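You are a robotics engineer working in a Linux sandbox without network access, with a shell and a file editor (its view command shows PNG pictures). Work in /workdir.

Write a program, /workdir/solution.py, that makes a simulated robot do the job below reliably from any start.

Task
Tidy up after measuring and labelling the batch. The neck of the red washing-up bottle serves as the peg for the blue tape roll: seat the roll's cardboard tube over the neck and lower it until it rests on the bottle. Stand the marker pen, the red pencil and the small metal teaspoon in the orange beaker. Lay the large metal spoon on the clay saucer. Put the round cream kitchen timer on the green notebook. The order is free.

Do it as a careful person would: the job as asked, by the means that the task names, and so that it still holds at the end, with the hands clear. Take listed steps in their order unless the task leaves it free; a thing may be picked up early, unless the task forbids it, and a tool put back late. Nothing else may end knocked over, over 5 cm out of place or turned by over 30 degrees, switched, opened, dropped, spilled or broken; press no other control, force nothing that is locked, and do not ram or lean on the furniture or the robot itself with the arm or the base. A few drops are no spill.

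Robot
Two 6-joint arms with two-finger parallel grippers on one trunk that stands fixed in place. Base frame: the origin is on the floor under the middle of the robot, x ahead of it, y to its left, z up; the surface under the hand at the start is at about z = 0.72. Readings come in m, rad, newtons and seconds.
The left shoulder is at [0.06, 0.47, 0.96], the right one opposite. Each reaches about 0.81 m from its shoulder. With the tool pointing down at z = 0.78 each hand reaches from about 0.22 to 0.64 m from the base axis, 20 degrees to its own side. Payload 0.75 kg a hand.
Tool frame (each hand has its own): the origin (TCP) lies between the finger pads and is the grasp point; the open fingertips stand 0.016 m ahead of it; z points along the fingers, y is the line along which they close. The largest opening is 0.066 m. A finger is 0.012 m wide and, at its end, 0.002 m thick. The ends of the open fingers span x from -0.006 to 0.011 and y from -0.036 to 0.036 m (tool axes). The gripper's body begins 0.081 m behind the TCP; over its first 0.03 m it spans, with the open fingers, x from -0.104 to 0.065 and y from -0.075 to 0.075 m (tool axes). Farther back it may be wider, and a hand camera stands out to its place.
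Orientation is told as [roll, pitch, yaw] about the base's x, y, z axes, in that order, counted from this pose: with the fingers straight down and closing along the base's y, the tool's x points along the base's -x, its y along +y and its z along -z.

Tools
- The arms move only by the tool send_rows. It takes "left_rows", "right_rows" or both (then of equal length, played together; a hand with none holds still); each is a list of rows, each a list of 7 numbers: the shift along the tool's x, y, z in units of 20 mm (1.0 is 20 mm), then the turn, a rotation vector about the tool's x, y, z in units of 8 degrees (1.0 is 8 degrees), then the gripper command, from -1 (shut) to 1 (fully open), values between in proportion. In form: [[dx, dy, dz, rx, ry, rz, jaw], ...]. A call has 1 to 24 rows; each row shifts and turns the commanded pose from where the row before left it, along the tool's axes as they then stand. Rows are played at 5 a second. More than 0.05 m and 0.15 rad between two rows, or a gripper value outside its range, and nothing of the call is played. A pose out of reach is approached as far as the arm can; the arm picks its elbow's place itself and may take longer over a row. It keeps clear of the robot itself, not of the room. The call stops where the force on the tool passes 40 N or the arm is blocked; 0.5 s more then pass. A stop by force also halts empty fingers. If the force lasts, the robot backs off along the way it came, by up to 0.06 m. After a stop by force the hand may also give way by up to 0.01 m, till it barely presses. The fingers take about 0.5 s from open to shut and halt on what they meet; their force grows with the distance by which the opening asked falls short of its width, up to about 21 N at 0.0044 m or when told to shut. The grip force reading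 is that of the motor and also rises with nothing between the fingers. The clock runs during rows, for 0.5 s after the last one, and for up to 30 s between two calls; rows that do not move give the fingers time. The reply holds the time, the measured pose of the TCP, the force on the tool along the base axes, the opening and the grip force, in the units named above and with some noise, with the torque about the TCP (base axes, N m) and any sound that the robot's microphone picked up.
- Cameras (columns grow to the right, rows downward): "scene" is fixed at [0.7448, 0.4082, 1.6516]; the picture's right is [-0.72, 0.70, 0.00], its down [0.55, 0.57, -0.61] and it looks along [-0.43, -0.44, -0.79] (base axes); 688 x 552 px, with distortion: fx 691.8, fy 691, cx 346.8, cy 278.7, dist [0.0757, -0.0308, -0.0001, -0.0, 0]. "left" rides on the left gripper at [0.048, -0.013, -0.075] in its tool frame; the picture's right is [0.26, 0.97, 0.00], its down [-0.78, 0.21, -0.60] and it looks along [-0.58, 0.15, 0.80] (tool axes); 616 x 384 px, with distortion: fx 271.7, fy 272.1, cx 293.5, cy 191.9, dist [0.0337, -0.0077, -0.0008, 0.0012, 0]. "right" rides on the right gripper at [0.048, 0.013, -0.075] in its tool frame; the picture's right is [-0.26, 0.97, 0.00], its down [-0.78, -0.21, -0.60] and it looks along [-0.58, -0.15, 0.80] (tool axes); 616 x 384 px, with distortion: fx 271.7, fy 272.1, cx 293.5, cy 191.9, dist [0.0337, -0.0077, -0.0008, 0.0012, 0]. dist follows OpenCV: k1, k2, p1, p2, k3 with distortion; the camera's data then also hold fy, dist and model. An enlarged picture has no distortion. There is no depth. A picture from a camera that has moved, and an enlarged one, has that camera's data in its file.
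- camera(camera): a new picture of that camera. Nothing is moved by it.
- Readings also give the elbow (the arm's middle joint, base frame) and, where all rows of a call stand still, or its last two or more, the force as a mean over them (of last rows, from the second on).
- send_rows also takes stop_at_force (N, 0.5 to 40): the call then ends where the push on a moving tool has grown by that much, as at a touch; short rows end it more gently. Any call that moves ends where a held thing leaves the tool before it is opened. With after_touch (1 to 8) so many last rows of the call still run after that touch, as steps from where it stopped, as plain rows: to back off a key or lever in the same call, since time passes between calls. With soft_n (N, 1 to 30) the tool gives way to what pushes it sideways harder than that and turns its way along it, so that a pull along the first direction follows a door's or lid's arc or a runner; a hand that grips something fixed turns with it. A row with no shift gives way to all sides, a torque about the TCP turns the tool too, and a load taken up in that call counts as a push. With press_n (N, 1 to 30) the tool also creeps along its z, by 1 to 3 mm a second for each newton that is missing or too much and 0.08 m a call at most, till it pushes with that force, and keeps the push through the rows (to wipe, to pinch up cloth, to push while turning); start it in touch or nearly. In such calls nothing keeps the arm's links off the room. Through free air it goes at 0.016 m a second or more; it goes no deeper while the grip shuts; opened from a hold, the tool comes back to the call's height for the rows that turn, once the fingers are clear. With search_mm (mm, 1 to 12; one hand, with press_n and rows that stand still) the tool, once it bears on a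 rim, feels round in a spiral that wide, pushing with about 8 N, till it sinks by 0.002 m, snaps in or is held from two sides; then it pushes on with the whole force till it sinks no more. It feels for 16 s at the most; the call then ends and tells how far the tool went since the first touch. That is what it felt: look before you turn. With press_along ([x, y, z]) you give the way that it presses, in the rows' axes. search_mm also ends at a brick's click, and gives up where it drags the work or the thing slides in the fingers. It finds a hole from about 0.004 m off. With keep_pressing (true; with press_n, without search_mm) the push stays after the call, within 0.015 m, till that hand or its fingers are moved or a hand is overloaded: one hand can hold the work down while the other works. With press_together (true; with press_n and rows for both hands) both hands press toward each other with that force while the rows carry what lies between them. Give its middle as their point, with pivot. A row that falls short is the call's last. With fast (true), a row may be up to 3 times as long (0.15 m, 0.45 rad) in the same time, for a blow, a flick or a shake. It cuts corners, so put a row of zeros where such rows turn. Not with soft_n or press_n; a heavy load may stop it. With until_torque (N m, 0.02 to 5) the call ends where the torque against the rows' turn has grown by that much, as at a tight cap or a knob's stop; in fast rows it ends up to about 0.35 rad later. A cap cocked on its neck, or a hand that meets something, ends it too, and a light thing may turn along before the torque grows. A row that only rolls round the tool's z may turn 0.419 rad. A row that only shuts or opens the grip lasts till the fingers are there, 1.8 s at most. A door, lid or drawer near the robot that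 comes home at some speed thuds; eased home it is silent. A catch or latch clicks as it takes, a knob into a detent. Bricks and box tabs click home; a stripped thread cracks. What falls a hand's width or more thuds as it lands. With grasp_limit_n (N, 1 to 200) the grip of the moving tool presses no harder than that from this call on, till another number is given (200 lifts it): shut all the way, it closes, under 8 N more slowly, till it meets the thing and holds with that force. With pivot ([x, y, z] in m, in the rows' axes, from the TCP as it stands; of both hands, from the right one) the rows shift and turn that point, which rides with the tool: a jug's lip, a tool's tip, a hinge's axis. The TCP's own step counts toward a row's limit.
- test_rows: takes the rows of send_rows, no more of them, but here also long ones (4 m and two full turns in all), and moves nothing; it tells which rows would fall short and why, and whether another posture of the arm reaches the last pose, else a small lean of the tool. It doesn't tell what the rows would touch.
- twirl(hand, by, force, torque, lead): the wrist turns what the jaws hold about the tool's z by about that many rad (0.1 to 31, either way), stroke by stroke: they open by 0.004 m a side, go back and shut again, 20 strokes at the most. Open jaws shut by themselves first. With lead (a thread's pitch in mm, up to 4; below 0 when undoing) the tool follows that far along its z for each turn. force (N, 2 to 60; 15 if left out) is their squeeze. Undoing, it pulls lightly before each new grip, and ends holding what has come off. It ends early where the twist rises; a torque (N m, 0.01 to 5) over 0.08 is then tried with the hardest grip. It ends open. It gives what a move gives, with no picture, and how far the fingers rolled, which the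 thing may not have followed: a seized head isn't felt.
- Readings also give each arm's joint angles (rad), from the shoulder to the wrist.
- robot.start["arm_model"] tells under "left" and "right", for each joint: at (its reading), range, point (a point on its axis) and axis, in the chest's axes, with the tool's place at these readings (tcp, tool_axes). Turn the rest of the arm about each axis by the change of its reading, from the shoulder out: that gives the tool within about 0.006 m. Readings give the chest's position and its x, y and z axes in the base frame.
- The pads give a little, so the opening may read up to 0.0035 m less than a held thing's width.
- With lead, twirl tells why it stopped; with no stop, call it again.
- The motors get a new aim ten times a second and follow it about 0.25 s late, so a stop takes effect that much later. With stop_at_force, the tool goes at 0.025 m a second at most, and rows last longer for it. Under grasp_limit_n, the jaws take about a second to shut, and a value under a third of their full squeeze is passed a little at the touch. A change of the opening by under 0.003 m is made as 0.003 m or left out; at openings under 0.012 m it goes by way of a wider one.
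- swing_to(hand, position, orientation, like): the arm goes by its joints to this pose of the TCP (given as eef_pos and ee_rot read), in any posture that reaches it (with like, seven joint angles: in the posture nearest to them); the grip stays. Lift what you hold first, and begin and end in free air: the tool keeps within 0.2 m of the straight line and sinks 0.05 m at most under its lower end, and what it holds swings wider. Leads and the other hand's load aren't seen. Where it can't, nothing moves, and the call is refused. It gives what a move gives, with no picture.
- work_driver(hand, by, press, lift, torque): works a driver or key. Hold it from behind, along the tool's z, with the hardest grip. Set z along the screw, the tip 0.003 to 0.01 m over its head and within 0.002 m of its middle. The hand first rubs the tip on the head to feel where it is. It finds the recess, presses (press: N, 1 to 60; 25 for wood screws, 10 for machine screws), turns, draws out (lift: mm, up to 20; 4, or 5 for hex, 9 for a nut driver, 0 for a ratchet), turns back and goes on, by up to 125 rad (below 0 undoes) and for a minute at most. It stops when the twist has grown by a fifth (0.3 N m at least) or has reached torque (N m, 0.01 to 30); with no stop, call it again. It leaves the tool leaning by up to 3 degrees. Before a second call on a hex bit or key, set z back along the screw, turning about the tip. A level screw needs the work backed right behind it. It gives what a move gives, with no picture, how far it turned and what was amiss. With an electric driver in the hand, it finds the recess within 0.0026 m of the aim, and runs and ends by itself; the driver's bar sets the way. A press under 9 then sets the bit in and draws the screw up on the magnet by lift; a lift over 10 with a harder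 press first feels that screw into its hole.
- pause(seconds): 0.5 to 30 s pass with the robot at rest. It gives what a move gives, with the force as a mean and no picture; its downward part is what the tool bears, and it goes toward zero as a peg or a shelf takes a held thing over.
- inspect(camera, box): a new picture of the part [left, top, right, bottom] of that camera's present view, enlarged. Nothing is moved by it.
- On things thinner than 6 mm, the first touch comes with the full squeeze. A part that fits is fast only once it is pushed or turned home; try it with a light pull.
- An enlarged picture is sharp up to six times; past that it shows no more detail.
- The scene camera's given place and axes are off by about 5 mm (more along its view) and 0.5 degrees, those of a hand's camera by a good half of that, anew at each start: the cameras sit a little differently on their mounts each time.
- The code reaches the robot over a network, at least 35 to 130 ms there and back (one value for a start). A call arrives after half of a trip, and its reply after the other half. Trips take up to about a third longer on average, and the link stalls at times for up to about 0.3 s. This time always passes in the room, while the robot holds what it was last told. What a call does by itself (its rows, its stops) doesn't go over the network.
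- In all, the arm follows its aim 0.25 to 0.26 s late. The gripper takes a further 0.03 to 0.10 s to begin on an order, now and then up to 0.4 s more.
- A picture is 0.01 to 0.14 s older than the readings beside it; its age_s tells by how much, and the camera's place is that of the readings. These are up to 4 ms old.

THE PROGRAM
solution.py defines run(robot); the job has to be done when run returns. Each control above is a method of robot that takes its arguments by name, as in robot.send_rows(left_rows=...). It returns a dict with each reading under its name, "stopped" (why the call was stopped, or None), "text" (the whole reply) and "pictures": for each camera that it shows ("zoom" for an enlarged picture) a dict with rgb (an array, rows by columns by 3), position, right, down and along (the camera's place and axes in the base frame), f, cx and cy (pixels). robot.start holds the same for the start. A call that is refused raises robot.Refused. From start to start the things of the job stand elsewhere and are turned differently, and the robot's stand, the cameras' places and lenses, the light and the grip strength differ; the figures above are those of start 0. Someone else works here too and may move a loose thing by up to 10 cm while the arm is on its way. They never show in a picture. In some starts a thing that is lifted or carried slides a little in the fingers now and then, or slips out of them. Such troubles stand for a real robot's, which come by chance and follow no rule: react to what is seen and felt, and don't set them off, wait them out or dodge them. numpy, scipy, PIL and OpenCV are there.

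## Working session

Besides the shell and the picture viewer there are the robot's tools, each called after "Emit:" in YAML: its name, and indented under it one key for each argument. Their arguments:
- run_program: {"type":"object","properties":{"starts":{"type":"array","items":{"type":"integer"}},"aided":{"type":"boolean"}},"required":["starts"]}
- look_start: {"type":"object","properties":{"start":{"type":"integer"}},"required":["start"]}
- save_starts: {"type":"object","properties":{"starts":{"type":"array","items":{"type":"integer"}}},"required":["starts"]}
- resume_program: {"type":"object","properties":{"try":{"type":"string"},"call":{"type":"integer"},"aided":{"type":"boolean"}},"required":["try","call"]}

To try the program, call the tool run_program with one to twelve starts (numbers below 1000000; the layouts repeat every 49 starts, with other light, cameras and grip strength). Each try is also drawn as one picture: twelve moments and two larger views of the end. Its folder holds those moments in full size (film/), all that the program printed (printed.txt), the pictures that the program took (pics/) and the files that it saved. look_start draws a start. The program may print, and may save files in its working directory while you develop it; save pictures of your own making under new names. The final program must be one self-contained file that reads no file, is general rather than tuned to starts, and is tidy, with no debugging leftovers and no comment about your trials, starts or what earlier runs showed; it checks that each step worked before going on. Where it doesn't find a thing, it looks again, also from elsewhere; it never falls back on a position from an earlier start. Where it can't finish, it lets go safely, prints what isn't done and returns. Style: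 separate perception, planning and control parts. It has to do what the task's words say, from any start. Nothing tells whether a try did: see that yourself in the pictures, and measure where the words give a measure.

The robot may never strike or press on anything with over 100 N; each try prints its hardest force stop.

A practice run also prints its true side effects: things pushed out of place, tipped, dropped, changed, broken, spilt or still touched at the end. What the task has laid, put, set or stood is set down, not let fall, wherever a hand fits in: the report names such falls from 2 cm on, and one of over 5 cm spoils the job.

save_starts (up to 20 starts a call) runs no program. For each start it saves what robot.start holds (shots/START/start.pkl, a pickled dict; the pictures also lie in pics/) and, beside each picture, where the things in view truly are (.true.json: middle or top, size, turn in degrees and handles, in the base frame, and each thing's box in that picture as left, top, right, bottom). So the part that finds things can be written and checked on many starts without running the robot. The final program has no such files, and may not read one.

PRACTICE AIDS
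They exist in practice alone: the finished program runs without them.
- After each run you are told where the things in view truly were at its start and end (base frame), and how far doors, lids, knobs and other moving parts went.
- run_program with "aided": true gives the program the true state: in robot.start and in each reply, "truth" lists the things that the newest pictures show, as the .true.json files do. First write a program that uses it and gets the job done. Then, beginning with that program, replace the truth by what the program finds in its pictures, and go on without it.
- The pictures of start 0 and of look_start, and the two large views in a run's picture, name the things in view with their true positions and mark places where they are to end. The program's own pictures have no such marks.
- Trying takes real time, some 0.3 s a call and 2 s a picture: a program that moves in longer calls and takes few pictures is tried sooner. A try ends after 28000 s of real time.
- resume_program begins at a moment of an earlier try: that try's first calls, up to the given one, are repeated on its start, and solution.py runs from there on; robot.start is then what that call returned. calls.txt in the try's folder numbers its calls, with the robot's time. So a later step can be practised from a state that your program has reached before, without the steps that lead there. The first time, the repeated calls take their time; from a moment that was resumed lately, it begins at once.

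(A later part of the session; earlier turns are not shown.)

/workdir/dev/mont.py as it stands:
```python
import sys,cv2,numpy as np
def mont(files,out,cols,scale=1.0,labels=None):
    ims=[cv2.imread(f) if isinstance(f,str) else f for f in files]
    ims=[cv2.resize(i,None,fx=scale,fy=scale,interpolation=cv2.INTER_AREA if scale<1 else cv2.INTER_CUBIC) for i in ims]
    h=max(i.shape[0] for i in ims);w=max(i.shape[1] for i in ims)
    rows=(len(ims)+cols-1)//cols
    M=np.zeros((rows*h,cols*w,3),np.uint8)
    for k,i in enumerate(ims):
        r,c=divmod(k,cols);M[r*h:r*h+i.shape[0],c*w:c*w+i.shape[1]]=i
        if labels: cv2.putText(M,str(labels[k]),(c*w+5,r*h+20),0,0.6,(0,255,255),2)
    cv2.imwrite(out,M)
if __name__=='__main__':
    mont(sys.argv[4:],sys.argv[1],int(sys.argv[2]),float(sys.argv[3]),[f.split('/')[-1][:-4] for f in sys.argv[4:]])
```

```bash
cd /workdir; cat src/p6_ctrl.py; cat src/p5_plan.py
```

```text
# ======================================================================================
# Control
# ======================================================================================

class Arm:
    """Moves one arm by its joints, making up for the play that friction leaves in them."""

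    SIGNS = {"left": np.array([-1, 1, 1, -1, 1, -1]), "right": np.ones(6)}
    SLACK = np.array([0.001, 0.001, 0.0012, 0.003, 0.003, 0.005])
    FRICTION = np.array([0.0025, 0.0117, 0.007, 0.0035, 0.004, 0.0035])
    FRICTION_BY_LOAD = np.array([0, 0.0046, 0, 0, 0, 0])
    DROOP_BY_LOAD = np.array([0, 0.0114, 0.0058, 0.0084, 0.004, 0])

    def __init__(self, rig, side):
        self.rig, self.side = rig, side
        self.shoulder = np.array([0.06, 0.47 if side == "left" else -0.47, 0.96])
        self.nominal = self.model = Kinematics(self.shoulder)
        self.aim, self.jaw, self.bias = self.q, 1.0, np.zeros(6)
        self.lag, self.adrift = self.usual_lag(self.q), False

    def reading(self, name):
        return self.rig.reply[f"{self.side}_{name}"]

    @property
    def read_pose(self):
        return pose(Rotation.from_euler("xyz", self.reading("ee_rot")).as_matrix() @ DOWN, self.reading("eef_pos"))

    @property
    def q(self):
        """Joint readings, sharpened by the finer reading of the tool's pose."""
        q = np.delete(self.reading("joint angles"), 2) * self.SIGNS[self.side]
        weight = np.r_[[1.0] * 3, [4.0] * 3]
        J = self.nominal.jacobian(q) * weight[:, None]
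        miss = twist_between(self.nominal.forward(q), self.read_pose) * weight
        return q + np.linalg.solve(J.T @ J + 0.1 * np.eye(6), J.T @ miss)

    @property
    def pose(self):
        return self.model.forward(self.q)

    @property
    def opening(self):
        return self.reading("gripper_width")

    def rows(self, aims):
        T = self.nominal.forward(np.vstack([self.aim, aims]))
        step = inverse(T[:-1]) @ T[1:]
        return np.c_[step[:, :3, 3] / 0.02, to_rotvec(step[:, :3, :3]) / np.radians(8), np.full(len(step), self.jaw)]

    def play(self, aims, **options):
        """Send joint aims, one for each row."""
        for first in range(0, len(aims), 24):
            part = aims[first:first + 24]
            self.rig.call("send_rows", **{f"{self.side}_rows": self.rows(part).tolist()}, **options)
            self.aim = part[-1]
            if self.rig.reply["stopped"]:
                self.aim, self.lag, self.adrift = self.q, self.usual_lag(self.q), True
                raise Trouble(f"the {self.side} arm was stopped: {self.rig.reply['stopped']}")

    def usual_lag(self, q):
        """Reading minus aim, for joints that last moved backward and forward. The bias is learnt on longer moves."""
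        loads = Kinematics.loads(q)
        return self.bias + self.DROOP_BY_LOAD * loads + np.outer([1, -1], self.FRICTION + self.FRICTION_BY_LOAD * np.abs(loads))

    def in_rows(self, start, end):
        """Aims from one to another in even steps, each short enough for a row."""
        for parts in range(1, 100):
            aims = np.linspace(start, end, parts + 1)
            T = self.nominal.forward(aims)
            twists = twist_between(T[:-1], T[1:])
            if max(norm(twists[:, :3]).max() / 0.145, norm(twists[:, 3:]).max() / 0.048, np.abs(aims[1] - start).max() / 0.2) < 1:
                return list(aims[1:])

    def follow(self, path, speed=0.2):
        """Go through postures at a speed (m/s), starting and ending softly."""
        corners = np.vstack([self.q, path])
        along = np.r_[0, np.cumsum(effort(np.diff(corners, axis=0)) + 1e-9)]
        count = int(1.25 * along[-1] / (0.2 * speed)) + 1
        pace = np.minimum(np.minimum(np.arange(count) + 0.5, count - 0.5 - np.arange(count)), 2.5)
        marks = np.cumsum(pace) / pace.sum() * along[-1]
        aims, reached, way = [self.aim], corners[0].copy(), np.zeros(6)
        for mark in marks:
            q = np.array([np.interp(mark, along, joint) for joint in corners.T])
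            moves = np.abs(q - reached) > self.SLACK
            way[moves], reached[moves] = np.sign(q - reached)[moves], q[moves]
            gone = np.clip(mark / 0.1 - 0.5, 0, 1)
            lag = (1 - gone) * self.lag + gone * self.usual_lag(q)
            aims += self.in_rows(aims[-1], np.where(way == 0, aims[-1], reached - np.where(way > 0, lag[1], lag[0])))
        self.play(np.array(aims[1:]))
        surprise = np.where(way == 0, 0, self.q - self.aim - np.where(way > 0, lag[1], lag[0]))
        self.lag = lag + surprise
        self.adrift |= effort(self.lag - self.usual_lag(q)).max() > 0.03
        self.bias += 0.3 * gone * np.clip(surprise, -0.01, 0.01)

    def settle(self, T, within=0.0012, tries=6):
        """Correct the last millimetres toward a pose; its position counts more than its turn."""
        weight = np.r_[[0.06] * 3, [1.0] * 3]
        for _ in range(tries):
            miss = twist_between(self.pose, T) * weight
            if norm(miss[3:]) < within and norm(miss[:3]) < 1.5 * within:
                return
            J = self.model.jacobian(self.q) * weight[:, None]
            self.follow([self.q + np.linalg.solve(J.T @ J + 0.04 ** 2 * np.eye(6), J.T @ miss)], 0.05)

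    def ease_off(self):
        """Stay on whatever the tool has met, but press no more than friction takes up."""
        self.lag = self.usual_lag(self.q)
        self.play(np.array(self.in_rows(self.aim, self.q - np.clip(self.q - self.aim, self.lag[1], self.lag[0]))))

    def retake_aim(self):
        """After the arm was stopped or held back, the robot's aim is not known exactly; a swing on the spot sets it anew."""
        q = self.q
        T = self.nominal.forward(q)
        turned = Rotation.from_matrix(T[:3, :3] @ DOWN).as_euler("xyz")
        joints = np.insert(q * self.SIGNS[self.side], 2, 0)
        self.rig.call("swing_to", hand=self.side, position=T[:3, 3].tolist(), orientation=turned.tolist(), like=joints.tolist())
        self.aim, self.lag, self.adrift = q, self.usual_lag(q), False

    def set_jaws(self, opening, **options):
        self.jaw = 2 * np.clip(opening / FULL_OPENING, 0, 1) - 1
        self.play(np.array([self.aim] * 2), **options)

    def balls(self):
        """Balls that cover the whole arm as it stands."""
        hand = carried(self.pose, np.vstack(hand_balls(self.side, self.opening)))
        return np.vstack([hand, link_balls(self.model, self.q)])


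class Rig:
    """The robot: its arms, its cameras and what is known of their errors."""

    def __init__(self, robot):
        self.robot, self.reply = robot, robot.start
        self.arms = {side: Arm(self, side) for side in SIDES}
        pictures = robot.start["pictures"]
        mounts = {side: inverse(arm.read_pose) @ told_pose(pictures[side]) for side, arm in self.arms.items()}
        shoulders = {side: arm.shoulder for side, arm in self.arms.items()}
        self.calibration = Calibration(told_pose(pictures["scene"]), shoulders, mounts)
        self.overview = View(pictures["scene"], self.calibration.scene)
        self.lenses = {side: View(pictures[side], mounts[side]) for side in SIDES}
        for side, lens in self.lenses.items():
            lens.hide(np.vstack(hand_balls(side, FULL_OPENING)))
        self.grain, self.cameras = None, []

    def ask(self, name, **arguments):
        try:
            return getattr(self.robot, name)(**arguments)
        except self.robot.Refused as refusal:
            raise Trouble(f"the robot refused {name}: {refusal}") from refusal

    def call(self, name, **arguments):
        self.reply = self.ask(name, **arguments)

    def view(self, picture, side, q=None):
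        """A view without the arms. Its camera's pose keeps up with the calibration."""
        view = View(picture, self.calibration.camera(side, q))
        self.cameras.append((view.T, side, q))
        for arm in self.arms.values():
            view.hide(arm.balls())
        return view

    def scene_view(self, points, enlarged=None):
        """An enlarged scene picture round these points, put together from parts where one is too coarse."""
        pixels, size = self.overview.project(points), self.overview.size
        pixels = np.clip(pixels[pixels[:, 0] > -999], 0, size)
        low, high = pixels.min(0), pixels.max(0)
        part = (size * np.clip(((high - low) / size).max(), 1 / 6, 1 / (enlarged or 1))).astype(int)
        starts = [np.linspace(a, b - s, int(np.ceil((b - a - s) / (s - 8))) + 1) if b - a > s + 1 else [(a + b - s) / 2]
                  for a, b, s in zip(low, high, part)]
        corners = [np.clip(corner, 0, size - part).astype(int) for corner in product(*starts)]
        counts = [((pixels >= c) & (pixels <= c + part)).all(1).sum() for c in corners]
        pictures = [self.ask("inspect", camera="scene", box=np.r_[c, c + part].tolist())["pictures"]["zoom"]
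                    for c, count in zip(corners, counts) if count >= 0.1 * max(counts)]
        return self.view(stitched(pictures), "scene")

    def hand_view(self, arm):
        """A picture from a hand. Where it shows enough of the table, it also improves the calibration."""
        view = self.view(self.ask("camera", camera=arm.side)["pictures"][arm.side], arm.side, arm.q)
        scene, doubt = self.calibration.scene, self.calibration.doubt(arm.side, arm.q)
        rays = self.grain.register(view, scene, doubt, 55) or self.grain.register(view, scene, 0.01 + 1.5 * doubt, 90)
        if rays:
            self.calibration.add(arm.side, arm.q, *rays)
            for each in self.arms.values():
                each.model = self.calibration.model(each.side)
            for T, side, q in self.cameras:
                T[:] = self.calibration.camera(side, q)
        return view


# ======================================================================================
# Planning: how to take each thing and how to set it down
# ======================================================================================

HOPELESS = 10.0


def shortfall(value, wish, least):
    """A cost that is 0 down to the wished value, 1 at the least value and hopeless below that."""
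    lack = np.maximum(wish - value, 0) / (wish - least)
    return np.minimum(lack, 1) ** 2 + (lack > 1) * (HOPELESS + 2 * lack)


def spread(gene, low, high):
    return low + gene * (high - low)


def half_turn(gene):
    return np.pi * (gene > 0.5)


def tilted(toward):
    """Rotations that tilt the vertical toward level vectors, by the angles that their lengths give."""
    return from_rotvec(np.cross(UP, toward).reshape(-1, 3)).reshape(toward.shape + (3,))


def pinch(axes, at, height, opening):
    """Tool poses with a point of a thing along x midway between the fingers, and their lowest corner at a height."""
    z = height + 0.0055 * np.abs(axes[:, 2, 0]) + (opening / 2 + 0.002) * np.abs(axes[:, 2, 1])
    tips = np.c_[at[:, 0], (at[:, 2] - z) * axes[:, 2, 1] / axes[:, 1, 1], z]
    return pose(axes, tips - axes @ [0.0025, 0, TIP])


@dataclass(eq=False)
class Chore:
    """A thing and the host where it belongs. Genes from 0 to 1 shape the grasp and the setting down;
    the fourth and fifth choose between half turns.
    grasps(genes) gives tool poses in the thing's frame and their cost. settings(genes, hold), for the thing's poses
    in the tool frame, gives its way (n, k, 4, 4) in the host's frame and the cost of that."""

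    thing: str
    host: str
    opening: float      # of the jaws before the grasp
    widths: tuple       # the readings of the jaws that a good grasp gives
    loosened: float     # of the jaws when they let go
    dive = 0.0          # how far past the planned grasp the fingers are sent, so that they meet the table
    snug = 0.0          # by how much less room than usual the hand has at the host
    play = 0.008        # how far the host may give way while the thing is lowered
    round = False

    def approach(self, tool):
        """The offset from which the hand comes to the grasp."""
        return UP * 0.06 + 0 * tool[..., :3, 2]

    def retreat(self, tool, thing):
        """Offsets (n, 2, 3) by which the hand leaves what it has set down."""
        return self.approach(tool)[:, None] * np.array([[0.5], [1.1]])

    def rests(self, T):
        """The poses in which the thing may come to rest, the likeliest first, when let go at pose T in the host's frame."""
        return T[None]


@dataclass(eq=False)
class StandStick(Chore):
    """Taken near one end, raised upright and put into the beaker with its foot on the floor."""

    half_length: float
    radius: float       # where it is taken
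    foot_radius: float
    insets: tuple       # how far from its end it may be taken
    roll: float
    either_way: bool
    dive: float
    play = 0.028

    def grasps(self, g):
        lean, roll = spread(g[:, 0], -0.6, 0.87), spread(g[:, 1], -self.roll, self.roll)
        end = half_turn(g[:, 3]) * self.either_way
        axes = turn(0, roll) @ tool_axes(end, lean, half_turn(g[:, 4]))
        at = np.outer((spread(g[:, 2], *self.insets) - self.half_length) * np.cos(end), EX) + UP * self.radius
        cost = (roll / self.roll) ** 2 + 0.6 * (lean / 0.87) ** 2 + 0.5 * (g[:, 2] - 0.5) ** 2
        return pinch(axes, at, 0.0 if self.dive else 0.002, self.opening), cost

    def settings(self, g, hold):
        tool = inverse(hold)
        down = np.outer(-np.sign(tool[:, 0, 3]), EX)
        ahead = unit(tool[:, :3, 2] * [0, 1, 1])
        upright = np.stack([ahead, np.cross(ahead, down), -down], 1)
        foot = level_vector(g[:, 1] * (0.03 - self.foot_radius), 2 * np.pi * g[:, 2])
        crossing = level_vector(g[:, 3] * (0.035 - self.radius), 2 * np.pi * g[:, 4])
        tilt = (crossing - foot) / BEAKER_RIM
        entry = level_vector(g[:, 5] * 0.02, 2 * np.pi * g[:, 6]) + UP * (BEAKER_RIM + 0.025)
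        early = np.linspace(1, 0, 6)[:, None]
        feet = early * entry[:, None] + (1 - early) * (foot + np.outer(BEAKER_FLOOR + spread(g[:, 8], 0.006, 0.014), UP))[:, None]
        axes = tilted(tilt[:, None] - early * EX * 0.45 * g[:, 7, None, None]) @ upright[:, None]
        ways = pose(axes, feet) @ shift(-down * self.half_length - UP * self.radius)[:, None]
        rolling = (norm(foot + crossing) / 0.04) ** 2 * self.either_way
        cost = 0.5 * np.maximum(1 - norm(tilt) / 0.25, 0) ** 2 + 0.4 * rolling + 0.3 * (g[:, [5, 7, 8]] ** 2).sum(1)
        return pose(turn(2, 2 * np.pi * g[:, 0]), np.zeros(3))[:, None] @ ways, cost

    def rests(self, T):
        upward = T[:3, 0] * np.sign(T[2, 0])
        foot = apply(T, self.radius * UP[None])[0] - upward * self.half_length
        toward = unit(upward * [1, 1, 0])
        to_rim = np.sqrt(max((foot @ toward) ** 2 + (0.0415 - self.radius) ** 2 - norm(foot[:2]) ** 2, 0)) - foot @ toward
        tipping = from_rotvec(np.cross(upward, unit(toward * to_rim + UP * (BEAKER_RIM - BEAKER_FLOOR))))
        return pose(tipping, np.r_[foot[:2], BEAKER_FLOOR]) @ shift(-foot) @ T[None]


class LaySpoon(Chore):
    """Taken by the edges of its handle and laid with the bowl on the saucer's floor and the handle on the rim."""

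    dive, snug = 0.002, 0.005

    def grasps(self, g):
        lean, roll, along = spread(g[:, 0], -0.75, 0.75), spread(g[:, 1], -0.6, 0.6), spread(g[:, 2], -0.058, -0.012)
        height = np.interp(along, [-0.06, -0.04, 0.0], [0.003, 0.006, 0.0135])
        axes = turn(0, roll) @ tool_axes(0.0, lean, half_turn(g[:, 4]))
        cost = 2.5 * (roll / 0.6) ** 2 + 0.6 * (lean / 0.75) ** 2 + (g[:, 2] - 0.3) ** 2
        cost += shortfall(height - 0.014 * np.abs(np.sin(roll)), 0.004, 0.001)
        return pinch(axes, np.c_[along, 0 * along, height], 0.0, self.opening), cost

    @staticmethod
    def lying(roll):
        bowl = pose(turn(1, 0.15) @ turn(0, roll), np.multiply.outer(0.007 * np.sin(roll) ** 2, UP) + [0.025, 0, 0.019])
        return bowl @ shift([-0.065, 0, -0.012])

    def settings(self, g, hold):
        roll, heights = spread(g[:, 1], -1.3, 1.3), np.array([0.06, 0.03, 0]) + 0.008 * g[:, 2:3]
        ways = pose(turn(2, 2 * np.pi * g[:, :1]), heights[..., None] * UP) @ self.lying(roll)[:, None]
        return ways, 1.5 * roll ** 2 + 0.4 * g[:, 2] ** 2

    def rests(self, T):
        return pose(turn(2, bearing(T[:3, 0]) + np.array([0, -0.1, 0.1])), -0.002 * UP) @ self.lying(0.0)


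class HangTape(Chore):
    """Taken by its wall, with the fingers leaning well past the cap, and lowered over the bottle's neck onto the shoulder."""

    SEAT, snug, round = 0.128, 0.005, True

    def grasps(self, g):
        lean = spread(g[:, 1], -1.0, 1.0)
        axes = tool_axes(0.0, lean, half_turn(g[:, 4]))
        tips = np.outer(0.004 * np.sin(lean), EX) + [0, 0.047, 0.021] + axes[:, :, 2] * 0.011
        around = pose(turn(2, 2 * np.pi * g[:, 0]), np.zeros(3))
        return around @ pose(axes, tips - axes @ [0.0025, 0, TIP]), 4 * shortfall(np.abs(lean), 0.92, 0.4)

    def settings(self, g, hold):
        fingers = inverse(hold)[:, :3, 2] * [1, 1, 0]
        tilt = -fingers[:, None] * 0.5 * g[:, 1, None, None] * np.array([1, 1, 0.5, 0, 0])[:, None]
        heights = np.array([0.25, 0.21, 0.18, 0.155, self.SEAT]) + 0.04 * norm(tilt) + 0.008 * g[:, 2:3]
        ways = pose(turn(2, 2 * np.pi * g[:, :1]) @ tilted(tilt), heights[..., None] * UP)
        return ways, g[:, 1] ** 2 + 3 * g[:, 2] ** 2

    def retreat(self, tool, thing):
        outward = unit((tool[:, :3, 3] - thing[:, :3, 3]) * [1, 1, 0])
        return np.stack([UP * 0.03 + 0 * outward, UP * 0.045 + 0.03 * outward], 1)

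    def rests(self, T):
        return pose(tilted(np.vstack([0.11 * k * circle(max(6 * k, 1)) for k in range(6)])), self.SEAT * UP)


class PutTimer(Chore):
    """Taken by its body, under the dial, and set on the middle of the notebook."""

    round = True

    def grasps(self, g):
        axes = tool_axes(2 * np.pi * g[:, 0], spread(g[:, 1], 0.55, 0.9), half_turn(g[:, 4]))
        tips = UP * 0.019 + axes[:, :, 2] * 0.007
        return pose(axes, tips - axes @ [0.0025, 0, TIP]), 0.8 * (g[:, 1] - 0.65) ** 2

    def settings(self, g, hold):
        aside = level_vector(0.025 * g[:, 1], 2 * np.pi * g[:, 2])
        return pose(turn(2, 2 * np.pi * g[:, :1]), aside[:, None] + np.outer([0.063, 0.038, 0.013], UP)), g[:, 1] ** 2

    def approach(self, tool):
        return -0.06 * tool[..., :3, 2]

    def rests(self, T):
        return shift([[T[0, 3], T[1, 3], 0.013]])


def all_chores():
    return [
        PutTimer("timer", "notebook", FULL_OPENING, (0.054, 0.0635), FULL_OPENING),
        HangTape("tape", "bottle", 0.036, (0.012, 0.022), 0.024),
        LaySpoon("spoon", "saucer", 0.024, (EMPTY, 0.013), 0.022),
        StandStick("teaspoon", "beaker", 0.024, (EMPTY, 0.012), 0.02, 0.07, 0.002, 0.012, (0.016, 0.03), 0.1, False, 0.003),
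        StandStick("marker", "beaker", 0.034, (0.013, 0.023), 0.03, 0.0675, 0.009, 0.009, (0.012, 0.026), 0.35, True, 0.0),
        StandStick("pencil", "beaker", 0.024, (0.003, 0.011), 0.02, 0.086, 0.00375, 0.004, (0.018, 0.055), 0.16, True, 0.003)]


@dataclass
class Plan:
    side: str
    genes: np.ndarray
    cost: float
    hold: np.ndarray        # the thing's pose in the tool frame
    taking: np.ndarray      # postures: hovering, halfway, grasping, lifted
    setting: np.ndarray     # postures from the entry to the release, and two of the retreat


class Planner:
    """Breeds grasps and settings of one chore for one arm, for the world as it is known now."""

    GRASP_GENES, GENES = 5, 14

    def __init__(self, world, chore, arm, goal=None):
        """With a goal, the thing is to be laid there on the table instead of on its host."""
        self.chore, self.side, self.model, self.goal = chore, arm.side, arm.model, goal
        self.thing, self.host = world.poses[chore.thing], world.poses.get(chore.host)
        self.load = world.shapes[chore.thing].balls
        self.bad_grasps = world.bad_grasps[chore.thing]
        self.around = self.beside_host = self.at_host = world.obstacles(arm.side, without=[chore.thing])
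        if goal is None:
            self.beside_host = world.obstacles(arm.side, without=[chore.thing, chore.host])
            self.at_host = self.beside_host + shrunk(world.solids(chore.host), chore.snug)

    def ways(self, genes, holds):
        if self.goal is None:
            ways, cost = self.chore.settings(genes[:, self.GRASP_GENES:], holds)
            return self.host @ ways, cost
        turned = pose(turn(2, 2 * np.pi * genes[:, -1:] * self.chore.round), np.outer([0.05, 0.025, 0.001], UP))
        return self.goal @ turned, 0.0

    def stroke(self, T):
        """The easier of the two postures for each series of tool poses (n, k, 4, 4), and its strain."""
        q = self.model.solve_near(T[:, None], self.model.solve(T[:, T.shape[1] // 2])[:, :, None])
        others = np.delete(np.minimum(q - self.model.LOW, self.model.HIGH - q), 2, -1).min((-1, -2))
        strain = (shortfall(others, 0.25, 0.05) + 2 * shortfall(q[..., 2].min(-1), 1.05, 0.5)
                  + shortfall(-q[..., 2].max(-1), -2.35, -2.75) + 0.05 * np.abs(q[..., 3]).max(-1) ** 2
                  + shortfall(-np.abs(np.diff(q[..., 3])).max(-1), -0.15, -0.6))
        best = strain.argmin(1)
        return q[np.arange(len(q)), best], strain.min(1)

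    def rate(self, genes, hold=None):
        """Cost, hold and postures for each set of genes. With a hold given, the thing is in the hand already,
        and less room will do."""
        chore, count = self.chore, len(genes)
        if hold is None:
            grasps, cost = chore.grasps(genes)
            holds, tool = inverse(grasps), self.thing @ grasps
            back = chore.approach(tool)
            taking, strain = self.stroke(shift(np.stack([back, back / 2, 0 * back, UP * 0.05 + 0 * back], 1)) @ tool[:, None])
            cost = cost + strain + sum(1.5 * np.exp(-np.square((holds - bad)[:, :3] / [0.25, 0.25, 0.25, 0.025]).sum((1, 2)))
                                       for bad in self.bad_grasps)
        else:
            holds, cost, taking = np.broadcast_to(hold, (count, 4, 4)), np.zeros(count), np.zeros((count, 0, 6))
        ways, awkward = self.ways(genes, holds)
        tools = ways @ inverse(holds)[:, None]
        leaving = shift(chore.retreat(tools[:, -1], ways[:, -1])) @ tools[:, -1:]
        setting, strain = self.stroke(np.concatenate([tools, leaving], 1))
        cost = cost + awkward + strain + 0.7 * effort(taking[:, -1:] - setting[:, :1]).sum(1) ** 2

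        chosen = np.argsort(np.maximum(cost, HOPELESS), kind="stable")[:300]
        crowding = np.full(count, 1e3)
        hand, load = Space(self.side, self.model, self.at_host, chore.loosened), carried(ways[chosen], self.load)
        gaps = [hand.clearance(setting[chosen], at_table=self.goal is not None).min(1), hand.gap(load[:, :-1]).min(1) + 0.003,
                replace(hand, prisms=self.beside_host).gap(load[:, -1]) + 0.003]
        if hold is None:
            hand = Space(self.side, self.model, self.around, chore.opening)
            gaps.append(np.minimum(hand.clearance(taking[chosen, 1:], at_table=True).min(1),
                                   replace(hand, opening=FULL_OPENING).clearance(taking[chosen, 0]) - 0.005))
        crowding[chosen] = sum(1.5 * shortfall(gap, 0.016, 0.002 if hold is None else -0.002) for gap in gaps)
        return cost + crowding, holds, taking, setting

    def plan(self, genes, hold=None):
        return Plan(self.side, genes, *(part[0] for part in self.rate(genes[None], hold)))

    def best(self, hold=None, seed=0):
        chance = np.random.default_rng(seed)
        genes = chance.random((3000, self.GENES))
        for size in np.geomspace(0.25, 0.02, 16):
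            genes = genes[np.argsort(self.rate(genes, hold)[0])]
            kinds = (genes[:, 3:5] > 0.5) @ [1, 2]
            elders = np.vstack([genes[kinds == kind][:8] for kind in range(4)])
            young, mates = elders[chance.integers(len(elders), size=(2, 268))]
            young = np.where(chance.random(young.shape) < 0.15, mates, young)
            young = young + chance.normal(0, size, young.shape) * (chance.random(young.shape) < 0.4)
            young = np.where(chance.random(young.shape) < 0.03, chance.random(young.shape), young)
            genes = np.vstack([elders, np.where(chance.random(young.shape) < 0.5, young % 1, np.clip(young, 0, 1))])
        return self.plan(genes[self.rate(genes, hold)[0].argmin()], hold)


def cheapest(planners, hold=None, good=3.0):
    """The best plan of some planners, which try again while it is not good. None if all are hopeless."""
    plans = []
    for seed in range(3):
        plans += [planner.best(hold, seed) for planner in planners]
        best = min(plans, key=lambda plan: plan.cost)
        if best.cost < good:
            break
    return best if best.cost < HOPELESS else None


def free_places(world, name, count):
    """Poses on the middle of the table, within reach of both arms, where a thing has room."""
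    chance = np.random.default_rng(0)
    poses = pose(turn(2, chance.uniform(-np.pi, np.pi, 400)), chance.uniform([0.3, -0.25, TABLE], [0.52, 0.25, TABLE], (400, 3)))
    room = least_gap(world.obstacles("left", without=[name]), carried(poses, world.shapes[name].balls))
    return poses[np.argsort(-np.minimum(room, 0.04) + 0.02 * np.abs(poses[:, 1, 3]))[:count]]


def next_move(world, chore, arms):
    """A plan that brings a thing to its host, or else to a place on the table from where one does, and that place."""
    plan = cheapest([Planner(world, chore, arm) for arm in arms])
    if plan:
        return plan, None
    for place in free_places(world, chore.thing, 10):
        later = copy(world)
        later.poses = {**world.poses, chore.thing: place}
        plan = cheapest([Planner(world, chore, arm, place) for arm in arms])
        if plan and cheapest([Planner(later, chore, arm) for arm in arms]):
            return plan, place
    raise Impasse(f"no arm has a way to move the {chore.thing}")


def rolled_flat(shape, hold):
    """The hold of a flat handle that has rolled over between the pads, which now lie on its faces."""
    gripped = shape.balls[np.argsort(norm(shape.balls[:, :3] - inverse(hold)[:3, 3]))[:3], :3]
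    face = unit(UP - EX * np.polyfit(gripped[:, 0], gripped[:, 2], 1)[0])
    pad = hold[1, :3] * np.copysign(1, hold[1, :3] @ face)
    roll = from_rotvec(unit(np.cross(face, pad)) * np.arccos(min(face @ pad, 1)))
    return hold @ pose(roll, gripped[0]) @ shift(-gripped[0])
```

```bash
cd /workdir; cat dev/debug.py; cat dev/tapelog.py; cat dev/lib.py; cat build.sh; ls runs | tail -40; nproc
```

```text
# ---------------- development hooks (not part of the final program)
import pickle,time,traceback
LOG=open('log.txt','w');DUMP=[];T0=time.time();_print=print
def log(*a): _print('%4.0f'%(time.time()-T0),*a,file=LOG,flush=True)
def print(*a): _print(*a);log('PRINT',*[str(x).replace('; the commanded pose is now the measured one','') for x in a])
NAMES={'bottle':'washing-up liquid','beaker':'orange beaker','timer':'kitchen timer','tape':'masking tape','saucer':'plant saucer','notebook':'notebook','marker':'marker pen','pencil':'pencil','spoon':'spoon','teaspoon':'teaspoon'}
def mm(v,f='%.0f'): return ','.join(f%(x*1000) for x in np.ravel(v))
class Spy:
    def __init__(s,r): s.r=r;s.start=r.start;s.Refused=r.Refused;s.n=0;s.truth={t['name']:t for t in r.start.get('truth',[])}
    def __getattr__(s,name):
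        def f(**k):
            out=getattr(s.r,name)(**k);s.n+=1
            for t in out.get('truth',[]) or []: s.truth[t['name']]=t
            if 'icrophone' in out.get('text',''): log('   SOUND call',s.n,[l[:120] for l in out['text'].split('\n') if 'icrophone' in l])
            return out
        return f
def true_of(name):
    t=WORKER[0].rig.robot.truth.get(NAMES.get(name))
    return 'true %s yaw %s tilt %s'%(mm(np.subtract(t['centre'],UP*TABLE)),t.get('yaw'),t.get('tilt')) if t else ''
def pack(v):
    g=min(1,255/np.percentile(v.rgb[::4,::4],99.9))
    return dict(rgb=cv2.imencode('.jpg',np.clip(np.where(v.rgb>0,np.maximum(v.rgb*g,3),0),0,255).astype(np.uint8),[cv2.IMWRITE_JPEG_QUALITY,97,cv2.IMWRITE_JPEG_SAMPLING_FACTOR,cv2.IMWRITE_JPEG_SAMPLING_FACTOR_444])[1],T=v.T.copy(),focal=v.focal,centre=v.centre,lens=v.lens,source=('hand' if v.lens.any() else 'scene',None),mask=cv2.imencode('.png',(v.range>0).astype(np.uint8))[1])
LASTV=[None];NOTE=[];DEPTH=[0]
def dump(w,views,kind):
    if LASTV[0] is not views[0]:
        W=WORKER[0];LASTV[0]=views[0]
        DUMP.append(dict(kind=kind,call=W.rig.robot.n,views=[pack(v) for v in views],poses=dict(w.poses),hosts=dict(w.hosts),doubted=set(w.doubted),held=W.held,hold=W.hold,truth=dict(W.rig.robot.truth),tools={a.side:a.pose for a in W.arms}))
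    return len(DUMP)-1
def noting(f,tag):
    def new(*a,**k):
        s=f(*a,**k);NOTE.append('%s %.2f/%.1f'%(tag,s.fit,s.shown));return s
    return new
search=noting(search,'s');_nearby=World.nearby
def nearby(w,name,views):
    h=judge(w.shapes[name],views,w.poses[name]);s=_nearby(w,name,views);NOTE[:]=['here %.2f/%.1f other %.2f by %.0f'%(h.fit,h.shown,s.fit,1000*displacement(w.shapes[name],s.T,w.poses[name]))];return s
World.nearby=nearby
def watch(kind):
    old=getattr(World,kind)
    def new(w,name,views,*a,**k):
        n=dump(w,views,kind);before=w.poses.get(name);host=w.hosts.get(name);wit=len(w.witnesses.get(name,[]))
        if not DEPTH[0]: NOTE.clear()
        DEPTH[0]+=1
        try: old(w,name,views,*a,**k)
        finally: DEPTH[0]-=1
        DUMP[n]['after']=dict(w.poses)
        if DEPTH[0]: return
        T=w.poses.get(name);d=0 if before is None or T is None else displacement(w.shapes[name],before,T)
        if kind=='confirm' and (wit or host=='beaker') and w.hosts.get(name)==host and w.knows(name) and d==0: return
        if kind=='confirm' and name=='tape': NOTE.append(true_of(name)[-8:])
        if kind=='confirm' and host!='beaker': s=judge(w.shapes[name],w.unobscured(name,views,host),T);NOTE.append('%.2f'%s.fit)
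        if kind=='track' and not NOTE and d<0.002: return
        if kind=='find' and before is None and T is not None and (n==0 or len(w.witnesses[name])>2 and float(NOTE[-1][2:6])>0.62): return
        log('  #%d'%n,kind,name,*NOTE,*(['at',mm(T[:3,3]-UP*TABLE),'yaw %.0f'%np.degrees(bearing(T[:3,0])),'moved %.1f'%(d*1000)] if T is not None else []),'' if w.knows(name) else 'DOUBT',true_of(name) if d>0.004 or not w.knows(name) else '')
    setattr(World,kind,new)
for kind in ('track','find','confirm','refine'): watch(kind)
_sih=search_in_hand
CEN={'timer':0.017,'tape':0.0125,'spoon':0.0085,'teaspoon':0.0065,'marker':0.009,'pencil':0.00375}
def resid(W,T):
    t=W.rig.robot.truth.get(NAMES[W.held]);host=[c.host for c in W.chores if c.thing==W.held][0];h=W.rig.robot.truth.get(NAMES[host])
    if not t or not h: return ''
    d=t['centre']+(W.world.poses[host][:3,3]-h['centre'])*[1,1,0]-apply(T,UP[None]*CEN[W.held])[0]
    return '%s tilt%+.0f'%(mm(d),t['tilt']-np.degrees(np.arccos(np.clip(T[2,2],-1,1))))
def search_in_hand(shape,views,tool,hold):
    W=WORKER[0];n=dump(W.world,[RAW[0],views[1]],'hand');h=_sih(shape,views,tool,hold);tw=twist_between(hold,h);DUMP[n]['in_hand']=tool@h
    log('  #%d'%n,'in hand %.2f'%judge(shape,views,tool@h).fit,'resid',resid(W,tool@hold),*(['-> shift',mm(tw[3:]),'swing %.0f'%np.degrees(tw[1]),'resid',resid(W,tool@h)] if tw.any() and norm(tw[3:])>0.0015 else []));return h
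RAW=[None];_sv=Rig.scene_view
def scene_view(r,*a): RAW[0]=_sv(r,*a);return RAW[0]
Rig.scene_view=scene_view
_retake=Arm.retake_aim
def retake_aim(a):
    p=a.pose;_retake(a);log('   retake',a.side,'moved',mm(a.pose[:3,3]-p[:3,3]))
Arm.retake_aim=retake_aim
_cheapest=cheapest
def cheapest(planners,*a,**k):
    p=_cheapest(planners,*a,**k)
    log('PLAN',planners[0].chore.thing,'' if planners[0].goal is None else 'relay',*((p.side,'%.1f'%p.cost,np.round(p.genes[:3],2)) if p else ['none']));return p
def moved(kind):
    old=getattr(Worker,kind)
    def new(w,chore,arm,*a):
        r=old(w,chore,arm,*a)
        log('  ',kind,'call',w.rig.robot.n,'w',mm(arm.opening,'%.1f') if kind=='take' else '',true_of(chore.thing),'' if kind=='take' else 'thought '+mm(apply(w.world.poses[chore.thing],UP[None]*w.world.shapes[chore.thing].height/2)-UP*TABLE));return r
    setattr(Worker,kind,new)
for kind in ('take','set_down'): moved(kind)
_jaws=Arm.set_jaws
def set_jaws(a,o,**k):
    _jaws(a,o,**k)
    if o==0: log('   shut call',a.rig.robot.n,'w',mm(a.opening,'%.1f'),'tcp',mm(a.pose[:3,3]-UP*TABLE))
Arm.set_jaws=set_jaws
LAGS=[];_pl=Arm.play
def play(a,aims,**k):
    q,aim=a.q,a.aim
    try: _pl(a,aims,**k)
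    finally: LAGS.append(dict(side=a.side,q0=q,aim0=aim,aims=aims,q=a.q,held=WORKER[0].held,stopped=a.rig.reply['stopped'],call=a.rig.robot.n,F=a.reading('contact_force'),w=a.opening,adrift=a.adrift))
Arm.play=play
WORKER=[None];_init=Worker.__init__
def __init__(s,robot): WORKER[0]=s;_init(s,robot)
Worker.__init__=__init__
_run=run
def run(robot):
    try: _run(Spy(robot))
    except Exception: log(traceback.format_exc());raise
    finally:
        import resource
        pickle.dump(LAGS,open('lags.pkl','wb'));pickle.dump(DUMP,open('dump.pkl','wb'));log('end, calls',WORKER[0].rig.robot.n,'MB',resource.getrusage(resource.RUSAGE_SELF).ru_maxrss//1024)

_sj=Arm.set_jaws;_sl=Worker.slide
def tape_state(tag):
    W=WORKER[0];W.rig.robot.camera(camera='scene');t=W.rig.robot.truth;a,b=t['masking tape'],t['washing-up liquid']
    o=np.subtract(a['centre'],b['centre'])@turn(2,np.radians(b['yaw']));arm=min(W.arms,key=lambda x:norm(x.pose[:3,3]-a['centre']))
    g=(arm.pose[:3,3]-b['centre'])@turn(2,np.radians(b['yaw']))
    log('TAPE',tag,'wide %.1f to-hand %.1f z %.0f tilt %d btilt %d w %.1f'%(1000*o[0],1000*o[1]*np.sign(g[1]),1000*a['centre'][2],a['tilt'],b['tilt'],1000*arm.opening))
def set_jaws(a,o,**k):
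    mine=o==0.024 and WORKER[0].world.hosts.get('tape')=='bottle' and not WORKER[0].world.witnesses['tape']
    if mine: tape_state('held')
    _sj(a,o,**k)
    if mine: tape_state('open')
Arm.set_jaws=set_jaws
_work=Worker.work
def work(w): _work(w);tape_state('end ')
Worker.work=work
_play=Arm.play
def play(a,aims,**k):
    _play(a,aims,**k);W=WORKER[0]
    if W.world.hosts.get('tape')=='bottle' and not W.world.witnesses['tape'] and norm(a.pose[:3,3]-W.world.poses['tape'][:3,3])<0.13:
        W.rig.robot.camera(camera='scene');t=W.rig.robot.truth;p,b=t['masking tape'],t['washing-up liquid']
        f,h=hand_balls(a.side,a.opening);sol=W.world.solids('tape'),W.world.solids('bottle')
        log('   call',W.rig.robot.n-1,'rows',len(aims),'tape',mm(p['centre']),p['tilt'],'bottle',mm(b['centre'][:2]),b['yaw'],'tcp',mm(a.pose[:3,3]),'q',np.round(a.q,2),'gaps',*[mm([least_gap(s,carried(a.pose,x)) for x in (f,h)]) for s in sol],'F',a.reading('contact_force'))
Arm.play=play
import glob
def load(pattern='p[0-9]*.py'):
    g={'__name__':'lib'}
    import sys,types
    m=types.ModuleType('sol');sys.modules['sol']=m
    for f in sorted(glob.glob('/workdir/src/'+pattern)):
        exec(compile(open(f).read(),f,'exec'),m.__dict__)
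    return m
S=load()
globals().update({k:v for k,v in S.__dict__.items() if not k.startswith('__')})
np.set_printoptions(precision=3,suppress=True,linewidth=220)
import pickle
class FakeRobot:
    def __init__(s,start): s.start=start
def load_log(run):
    d=pickle.load(open(f'/workdir/dev/data/{run}.pkl' if isinstance(run,int) else '/workdir/runs/%s/log.pkl'%run,'rb'))
    for e in d['trace']:
        if 'picture' in e and e['picture']['rgb'].ndim==1: e['picture']['rgb']=cv2.imdecode(e['picture']['rgb'],1)
    return d
from mont import mont
def calibrated(run,count=99):
    d=load_log(run);rig=Rig(FakeRobot(d['start']));cal=rig.calibration;cal.errors=d['errors']
    for a in rig.arms.values(): a.model=cal.model(a.side)
    views=[]
    for e in d['trace']:
        c=e.get('camera')
        if c is None or c=='full' or len(views)>=count: continue
        rig.reply=e['reply']
        v=View(e['picture'],cal.scene if c=='scene' else cal.camera(c,rig.arms[c].q));v.cam=c;v.about=e.get('about');v.reply=e['reply']
        [v.hide(a.balls()) for a in rig.arms.values()];views.append(v)
    return d,rig,views
def tpose(t,z=TABLE): return pose(turn(2,np.radians(t['yaw'])),[*t['centre'][:2],z])
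def plane_img(v,T,ur,vr,res,ax=(0,1),off=0.0,step=0.01):
    U,V=np.meshgrid(np.arange(ur[0],ur[1],res),np.arange(vr[1],vr[0],-res));P=np.zeros(U.shape+(3,))+off
    P[...,ax[0]]=U;P[...,ax[1]]=V
    im,seen=v.sample(v.rgb,apply(T,P.reshape(-1,3)).reshape(P.shape));im=im[...,::-1].copy()
    if step:
        from geo import grid
        grid(im,ur,vr,res,step)
    return im,seen.mean()
RUNS={0:'006_start0',1:'007_start1',2:'007_start2',3:'007_start3',4:'007_start4',5:'008_start5',**{k:'009_start%d'%k for k in range(6,10)},**{k:'010_start%d'%k for k in range(10,20)}}
def truths(d):
    """truth by name at start, and latest at each entry"""
    return {t['name']:t for t in d['start']['truth']}
NAMES={'bottle':'washing-up liquid','beaker':'orange beaker','timer':'kitchen timer','tape':'masking tape','saucer':'plant saucer','notebook':'notebook','marker':'marker pen','pencil':'pencil','spoon':'spoon','teaspoon':'teaspoon'}
def draw(v,shape,T,im=None,gap=0.0012):
    """edge elements coloured by their contrast"""
    if im is None: im=np.ascontiguousarray(np.clip(v.rgb[...,::-1],0,255).astype(np.uint8))
    at,tg,col,c2,fr,bk,sp,sl=np.moveaxis(shape.outline,1,0);sight=apply(inverse(T),v.eye[None])-at;n=unit(np.cross(tg,sight));r=(sl[:,0]+abs((n*sp).sum(1)))[:,None]
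    c,s=contrasts(v,shape.outline,T[None],gap)
    for p,ci,si in zip(v.project(apply(T,at+n*r)),c[0],s[0]):
        if si: cv2.circle(im,tuple((p*16).astype(int).tolist()),20,(0,255,0) if ci>0.5 else (0,255,255) if ci>0.1 else (255,0,255),-1,cv2.LINE_AA,4)
    return im
def crop(v,im,T,half=0.11,z=0.02,out=300):
    c=T[:3,3]+UP*z;p=v.project(c[None])[0];h=half*v.focal[0]/norm(c-v.eye);s=out/2/h
    return cv2.warpAffine(im,np.array([[s,0,out/2-p[0]*s],[0,s,out/2-p[1]*s]]),(out,out),flags=cv2.INTER_CUBIC if s>1 else cv2.INTER_AREA)
def true_pose(k,d,name): return pickle.load(open('/workdir/dev/gauge.pkl','rb'))[k]@tpose(truths(d)[NAMES[name]])
def load_dump(run):
    run='/workdir/runs/'+run
    return pickle.load(open(run+'/dump.pkl','rb'))
def unpack(p):
    rgb=cv2.imdecode(p['rgb'],1);v=View(dict(rgb=rgb,f=p['focal'][0],fy=p['focal'][1],cx=p['centre'][0],cy=p['centre'][1],dist=p['lens']),p['T']);v.source=p['source']
    v.range=cv2.imdecode(p['mask'],0)*np.uint8(255);return v
def world_of(e,after=False):
    w=World();w.poses=dict(e['after' if after else 'poses']);w.hosts=dict(e['hosts']);w.doubted=set(e['doubted']);w.unexplored=set();return w
def plain(v): return np.ascontiguousarray(np.clip(v.rgb[...,::-1],0,255).astype(np.uint8))
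#!/bin/bash
cd /workdir; cat src/p[0-9]*.py "$@" > solution.py; python -m py_compile solution.py && wc -l solution.py
028_start19
028_start53
028_start54
028_start55
029_start57
029_start61
029_start62
029_start66
029_start68
030_start57
031_start57
032_start57
033_start57
034_start57
035_start20
035_start21
035_start22
035_start23
035_start57
036_start22
037_start22
038_start22
039_start2
039_start22
039_start3
039_start5
039_start57
039_start62
040_start2
040_start5
041_start2
041_start3
041_start5
041_start57
041_start62
042_start2
042_start22
042_start3
042_start5
042_start57
2
```

```bash
cd /workdir; cat runs/042_start57/log.txt | cut -c1-220 | head -70; cat runs/042_start57/printed.txt | head -30
```

```text
  23    retake left moved -0,-0,-0
 210 PLAN timer  right 0.3 [0.89 0.65 0.37]
 213    retake right moved -1,0,1
 243    shut call 97 w 60.6 tcp 464,-187,26
 247    take call 98 w 60.4 true 469,-191,25 yaw -174.0 tilt 1 
 257   #4 in hand 0.83 resid -1,-3,-38 tilt-0 -> shift -5,0,-3 swing -5 resid -2,-3,-44 tilt-5
 264 PRINT the right arm was stopped: stopped in row 3 (right hand): the force on the tool passed its limit at 41 N (the readings are from after the stop)
 266 PLAN timer  right 0.6 [0.36 0.04 0.69]
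 268    retake right moved -1,-0,-1
 274   #5 in hand 0.84 resid -1,-1,-44 tilt+1 -> shift 1,-2,5 swing 7 resid 2,3,-39 tilt-6
 275   #5 track notebook here 0.98/1.3 other 0.98 by 3 at 341,-327,0 yaw 93 moved 2.2  
 283   #6 in hand 0.78 resid 2,-1,-39 tilt+7 -> shift -0,1,-1 swing -3 resid 1,-2,-40 tilt+4
 289 PRINT the right arm was stopped: stopped in row 3 (right hand): the force on the tool passed its limit at 40 N (the readings are from after the stop)
 291 PLAN timer  right 0.3 [0.46 0.33 0.05]
 293    retake right moved -1,-0,-1
 298   #7 in hand 0.79 resid 0,1,-40 tilt+1 -> shift -5,-0,-2 swing -3 resid 0,2,-45 tilt-2
 303 PRINT the right arm was stopped: stopped in row 4 (right hand): the force on the tool passed its limit at 40 N (the readings are from after the stop)
 305 PLAN timer relay right 0.0 [0.78 0.3  1.  ]
 307    retake right moved -0,-0,-1
 323   #8 in hand 0.22 resid -4,-4,-45 tilt+1
 336 PRINT the right arm was stopped: stopped in row 3 (right hand): the force on the tool passed its limit at 40 N (the readings are from after the stop)
 339 PLAN timer relay right 0.0 [0.78 0.76 0.45]
 341    retake right moved -1,-1,-3
 347   #9 in hand 0.26 resid -6,-5,-49 tilt+2
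 358 PRINT the right arm was stopped: stopped in row 3 (right hand): the force on the tool passed its limit at 40 N (the readings are from after the stop)
 360 PLAN timer relay right 0.0 [0.17 0.36 0.46]
 362    retake right moved -1,-1,-2
 368   #10 in hand 0.30 resid -6,-6,-48 tilt+4
 376 PRINT the right arm was stopped: stopped in row 3 (right hand): the force on the tool passed its limit at 40 N (the readings are from after the stop)
 379 PLAN timer relay right 0.0 [0.98 0.03 0.68]
 381    retake right moved -1,-1,-3
 387   #11 in hand 0.23 resid -7,-5,-48 tilt+4
 396 PRINT the right arm was stopped: stopped in row 3 (right hand): the force on the tool passed its limit at 40 N (the readings are from after the stop)
 399 PLAN timer relay right 0.0 [0.63 0.87 0.73]
 401    retake right moved -1,-1,-3
 407   #12 in hand 0.26 resid -8,-5,-47 tilt+4
 417 PRINT the right arm was stopped: stopped in row 3 (right hand): the force on the tool passed its limit at 40 N (the readings are from after the stop)
 419 PLAN timer relay right 0.0 [0.2  0.45 0.4 ]
 422    retake right moved -1,-2,-4
 427   #13 in hand 0.25 resid -7,-6,-46 tilt+3
 438 PRINT the right arm was stopped: stopped in row 3 (right hand): the force on the tool passed its limit at 40 N (the readings are from after the stop)
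 440 PLAN timer relay right 0.0 [0.63 0.41 0.31]
 443    retake right moved -2,-1,-4
 449   #14 in hand 0.27 resid -7,-5,-45 tilt+3
 458 PRINT the right arm was stopped: stopped in row 3 (right hand): the force on the tool passed its limit at 40 N (the readings are from after the stop)
 462    retake right moved -1,-0,-2
 474   #15 track timer here -0.01/0.6 other 0.82 by 54 at 520,-203,0 yaw 0 moved 54.3  true 525,-201,17 yaw -104.0 tilt 0
 517   #16 refine timer s 0.77/2.2 at 520,-203,0 yaw 0 moved 0.2  
 519 PLAN timer  right 0.3 [0.9  0.64 0.53]
 537   #17 track timer here 0.06/1.2 other 0.48 by 135 at 520,-203,0 yaw 0 moved 0.0 DOUBT true 494,-291,17 yaw -109.0 tilt 0
 541   #18 track timer here -0.11/1.2 other 0.63 by 95 at 520,-203,0 yaw 0 moved 0.0 DOUBT true 494,-291,17 yaw -109.0 tilt 0
 541 PRINT the timer is not where it was
 556   #19 track timer here -0.13/0.6 other 0.85 by 95 at 488,-293,0 yaw 0 moved 95.0  true 494,-291,17 yaw -109.0 tilt 0
 597   #20 refine timer s 0.75/2.0 at 488,-292,0 yaw 0 moved 0.4  
 598 PLAN timer  right 0.4 [0.05 0.49 0.67]
 625    shut call 270 w 61.1 tcp 485,-294,26
 630    take call 271 w 61.1 true 491,-291,63 yaw -109.0 tilt 1 
 647   #23 in hand 0.89 resid 0,-2,0 tilt-0 -> shift -2,-0,1 swing -1 resid 1,-4,-0 tilt-1
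 648   #23 track notebook here 0.97/1.3 other 0.97 by 1 at 340,-328,0 yaw 93 moved 1.5  
 659   #24 track notebook here 0.98/1.3 other 0.97 by 3 at 341,-327,0 yaw 93 moved 0.6  
 670    set_down call 285 w  true 344,-328,30 yaw 1.0 tilt 0 thought 339,-327,43
 683   #25 confirm timer 0.78 at 339,-328,13 yaw 93 moved 1.4  
 686 PLAN tape  left 1.1 [0.14 0.98 0.72]
 697   #26 track tape here 0.83/1.0 other 0.84 by 0 at 398,171,0 yaw 0 moved 0.3  
 711    shut call 306 w 17.8 tcp 363,201,26
 714    take call 307 w 17.8 true 397,172,61 yaw 176.0 tilt 0 
 728   #28 in hand 0.92 resid -1,-0,0 tilt+2 -> shift -1,3,-1 swing -2 resid 2,-1,-1 tilt+0
 747 TAPE held wide 0.0 to-hand -1.0 z 861 tilt 1 btilt 0 w 17.3
 751    call 321 rows 2 tape 502,183,861 0 bottle 500,183 90.0 tcp 460,204,874 q [-0.87  0.78  1.26  0.8   1.58 -2.24] gaps 0,29 -3,31 F [-0.1, 0.0, 4.2]
 752 TAPE open wide 0.0 to-hand -2.0 z 861 tilt 0 btilt 0 w 24.1
the right arm was stopped: stopped in row 3 (right hand): the force on the tool passed its limit at 41 N (the readings are from after the stop); the commanded pose is now the measured one
the right arm was stopped: stopped in row 3 (right hand): the force on the tool passed its limit at 40 N (the readings are from after the stop); the commanded pose is now the measured one
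the right arm was stopped: stopped in row 4 (right hand): the force on the tool passed its limit at 40 N (the readings are from after the stop); the commanded pose is now the measured one
the right arm was stopped: stopped in row 3 (right hand): the force on the tool passed its limit at 40 N (the readings are from after the stop); the commanded pose is now the measured one
the right arm was stopped: stopped in row 3 (right hand): the force on the tool passed its limit at 40 N (the readings are from after the stop); the commanded pose is now the measured one
the right arm was stopped: stopped in row 3 (right hand): the force on the tool passed its limit at 40 N (the readings are from after the stop); the commanded pose is now the measured one
the right arm was stopped: stopped in row 3 (right hand): the force on the tool passed its limit at 40 N (the readings are from after the stop); the commanded pose is now the measured one
the right arm was stopped: stopped in row 3 (right hand): the force on the tool passed its limit at 40 N (the readings are from after the stop); the commanded pose is now the measured one
the right arm was stopped: stopped in row 3 (right hand): the force on the tool passed its limit at 40 N (the readings are from after the stop); the commanded pose is now the measured one
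the right arm was stopped: stopped in row 3 (right hand): the force on the tool passed its limit at 40 N (the readings are from after the stop); the commanded pose is now the measured one
the timer is not where it was
```

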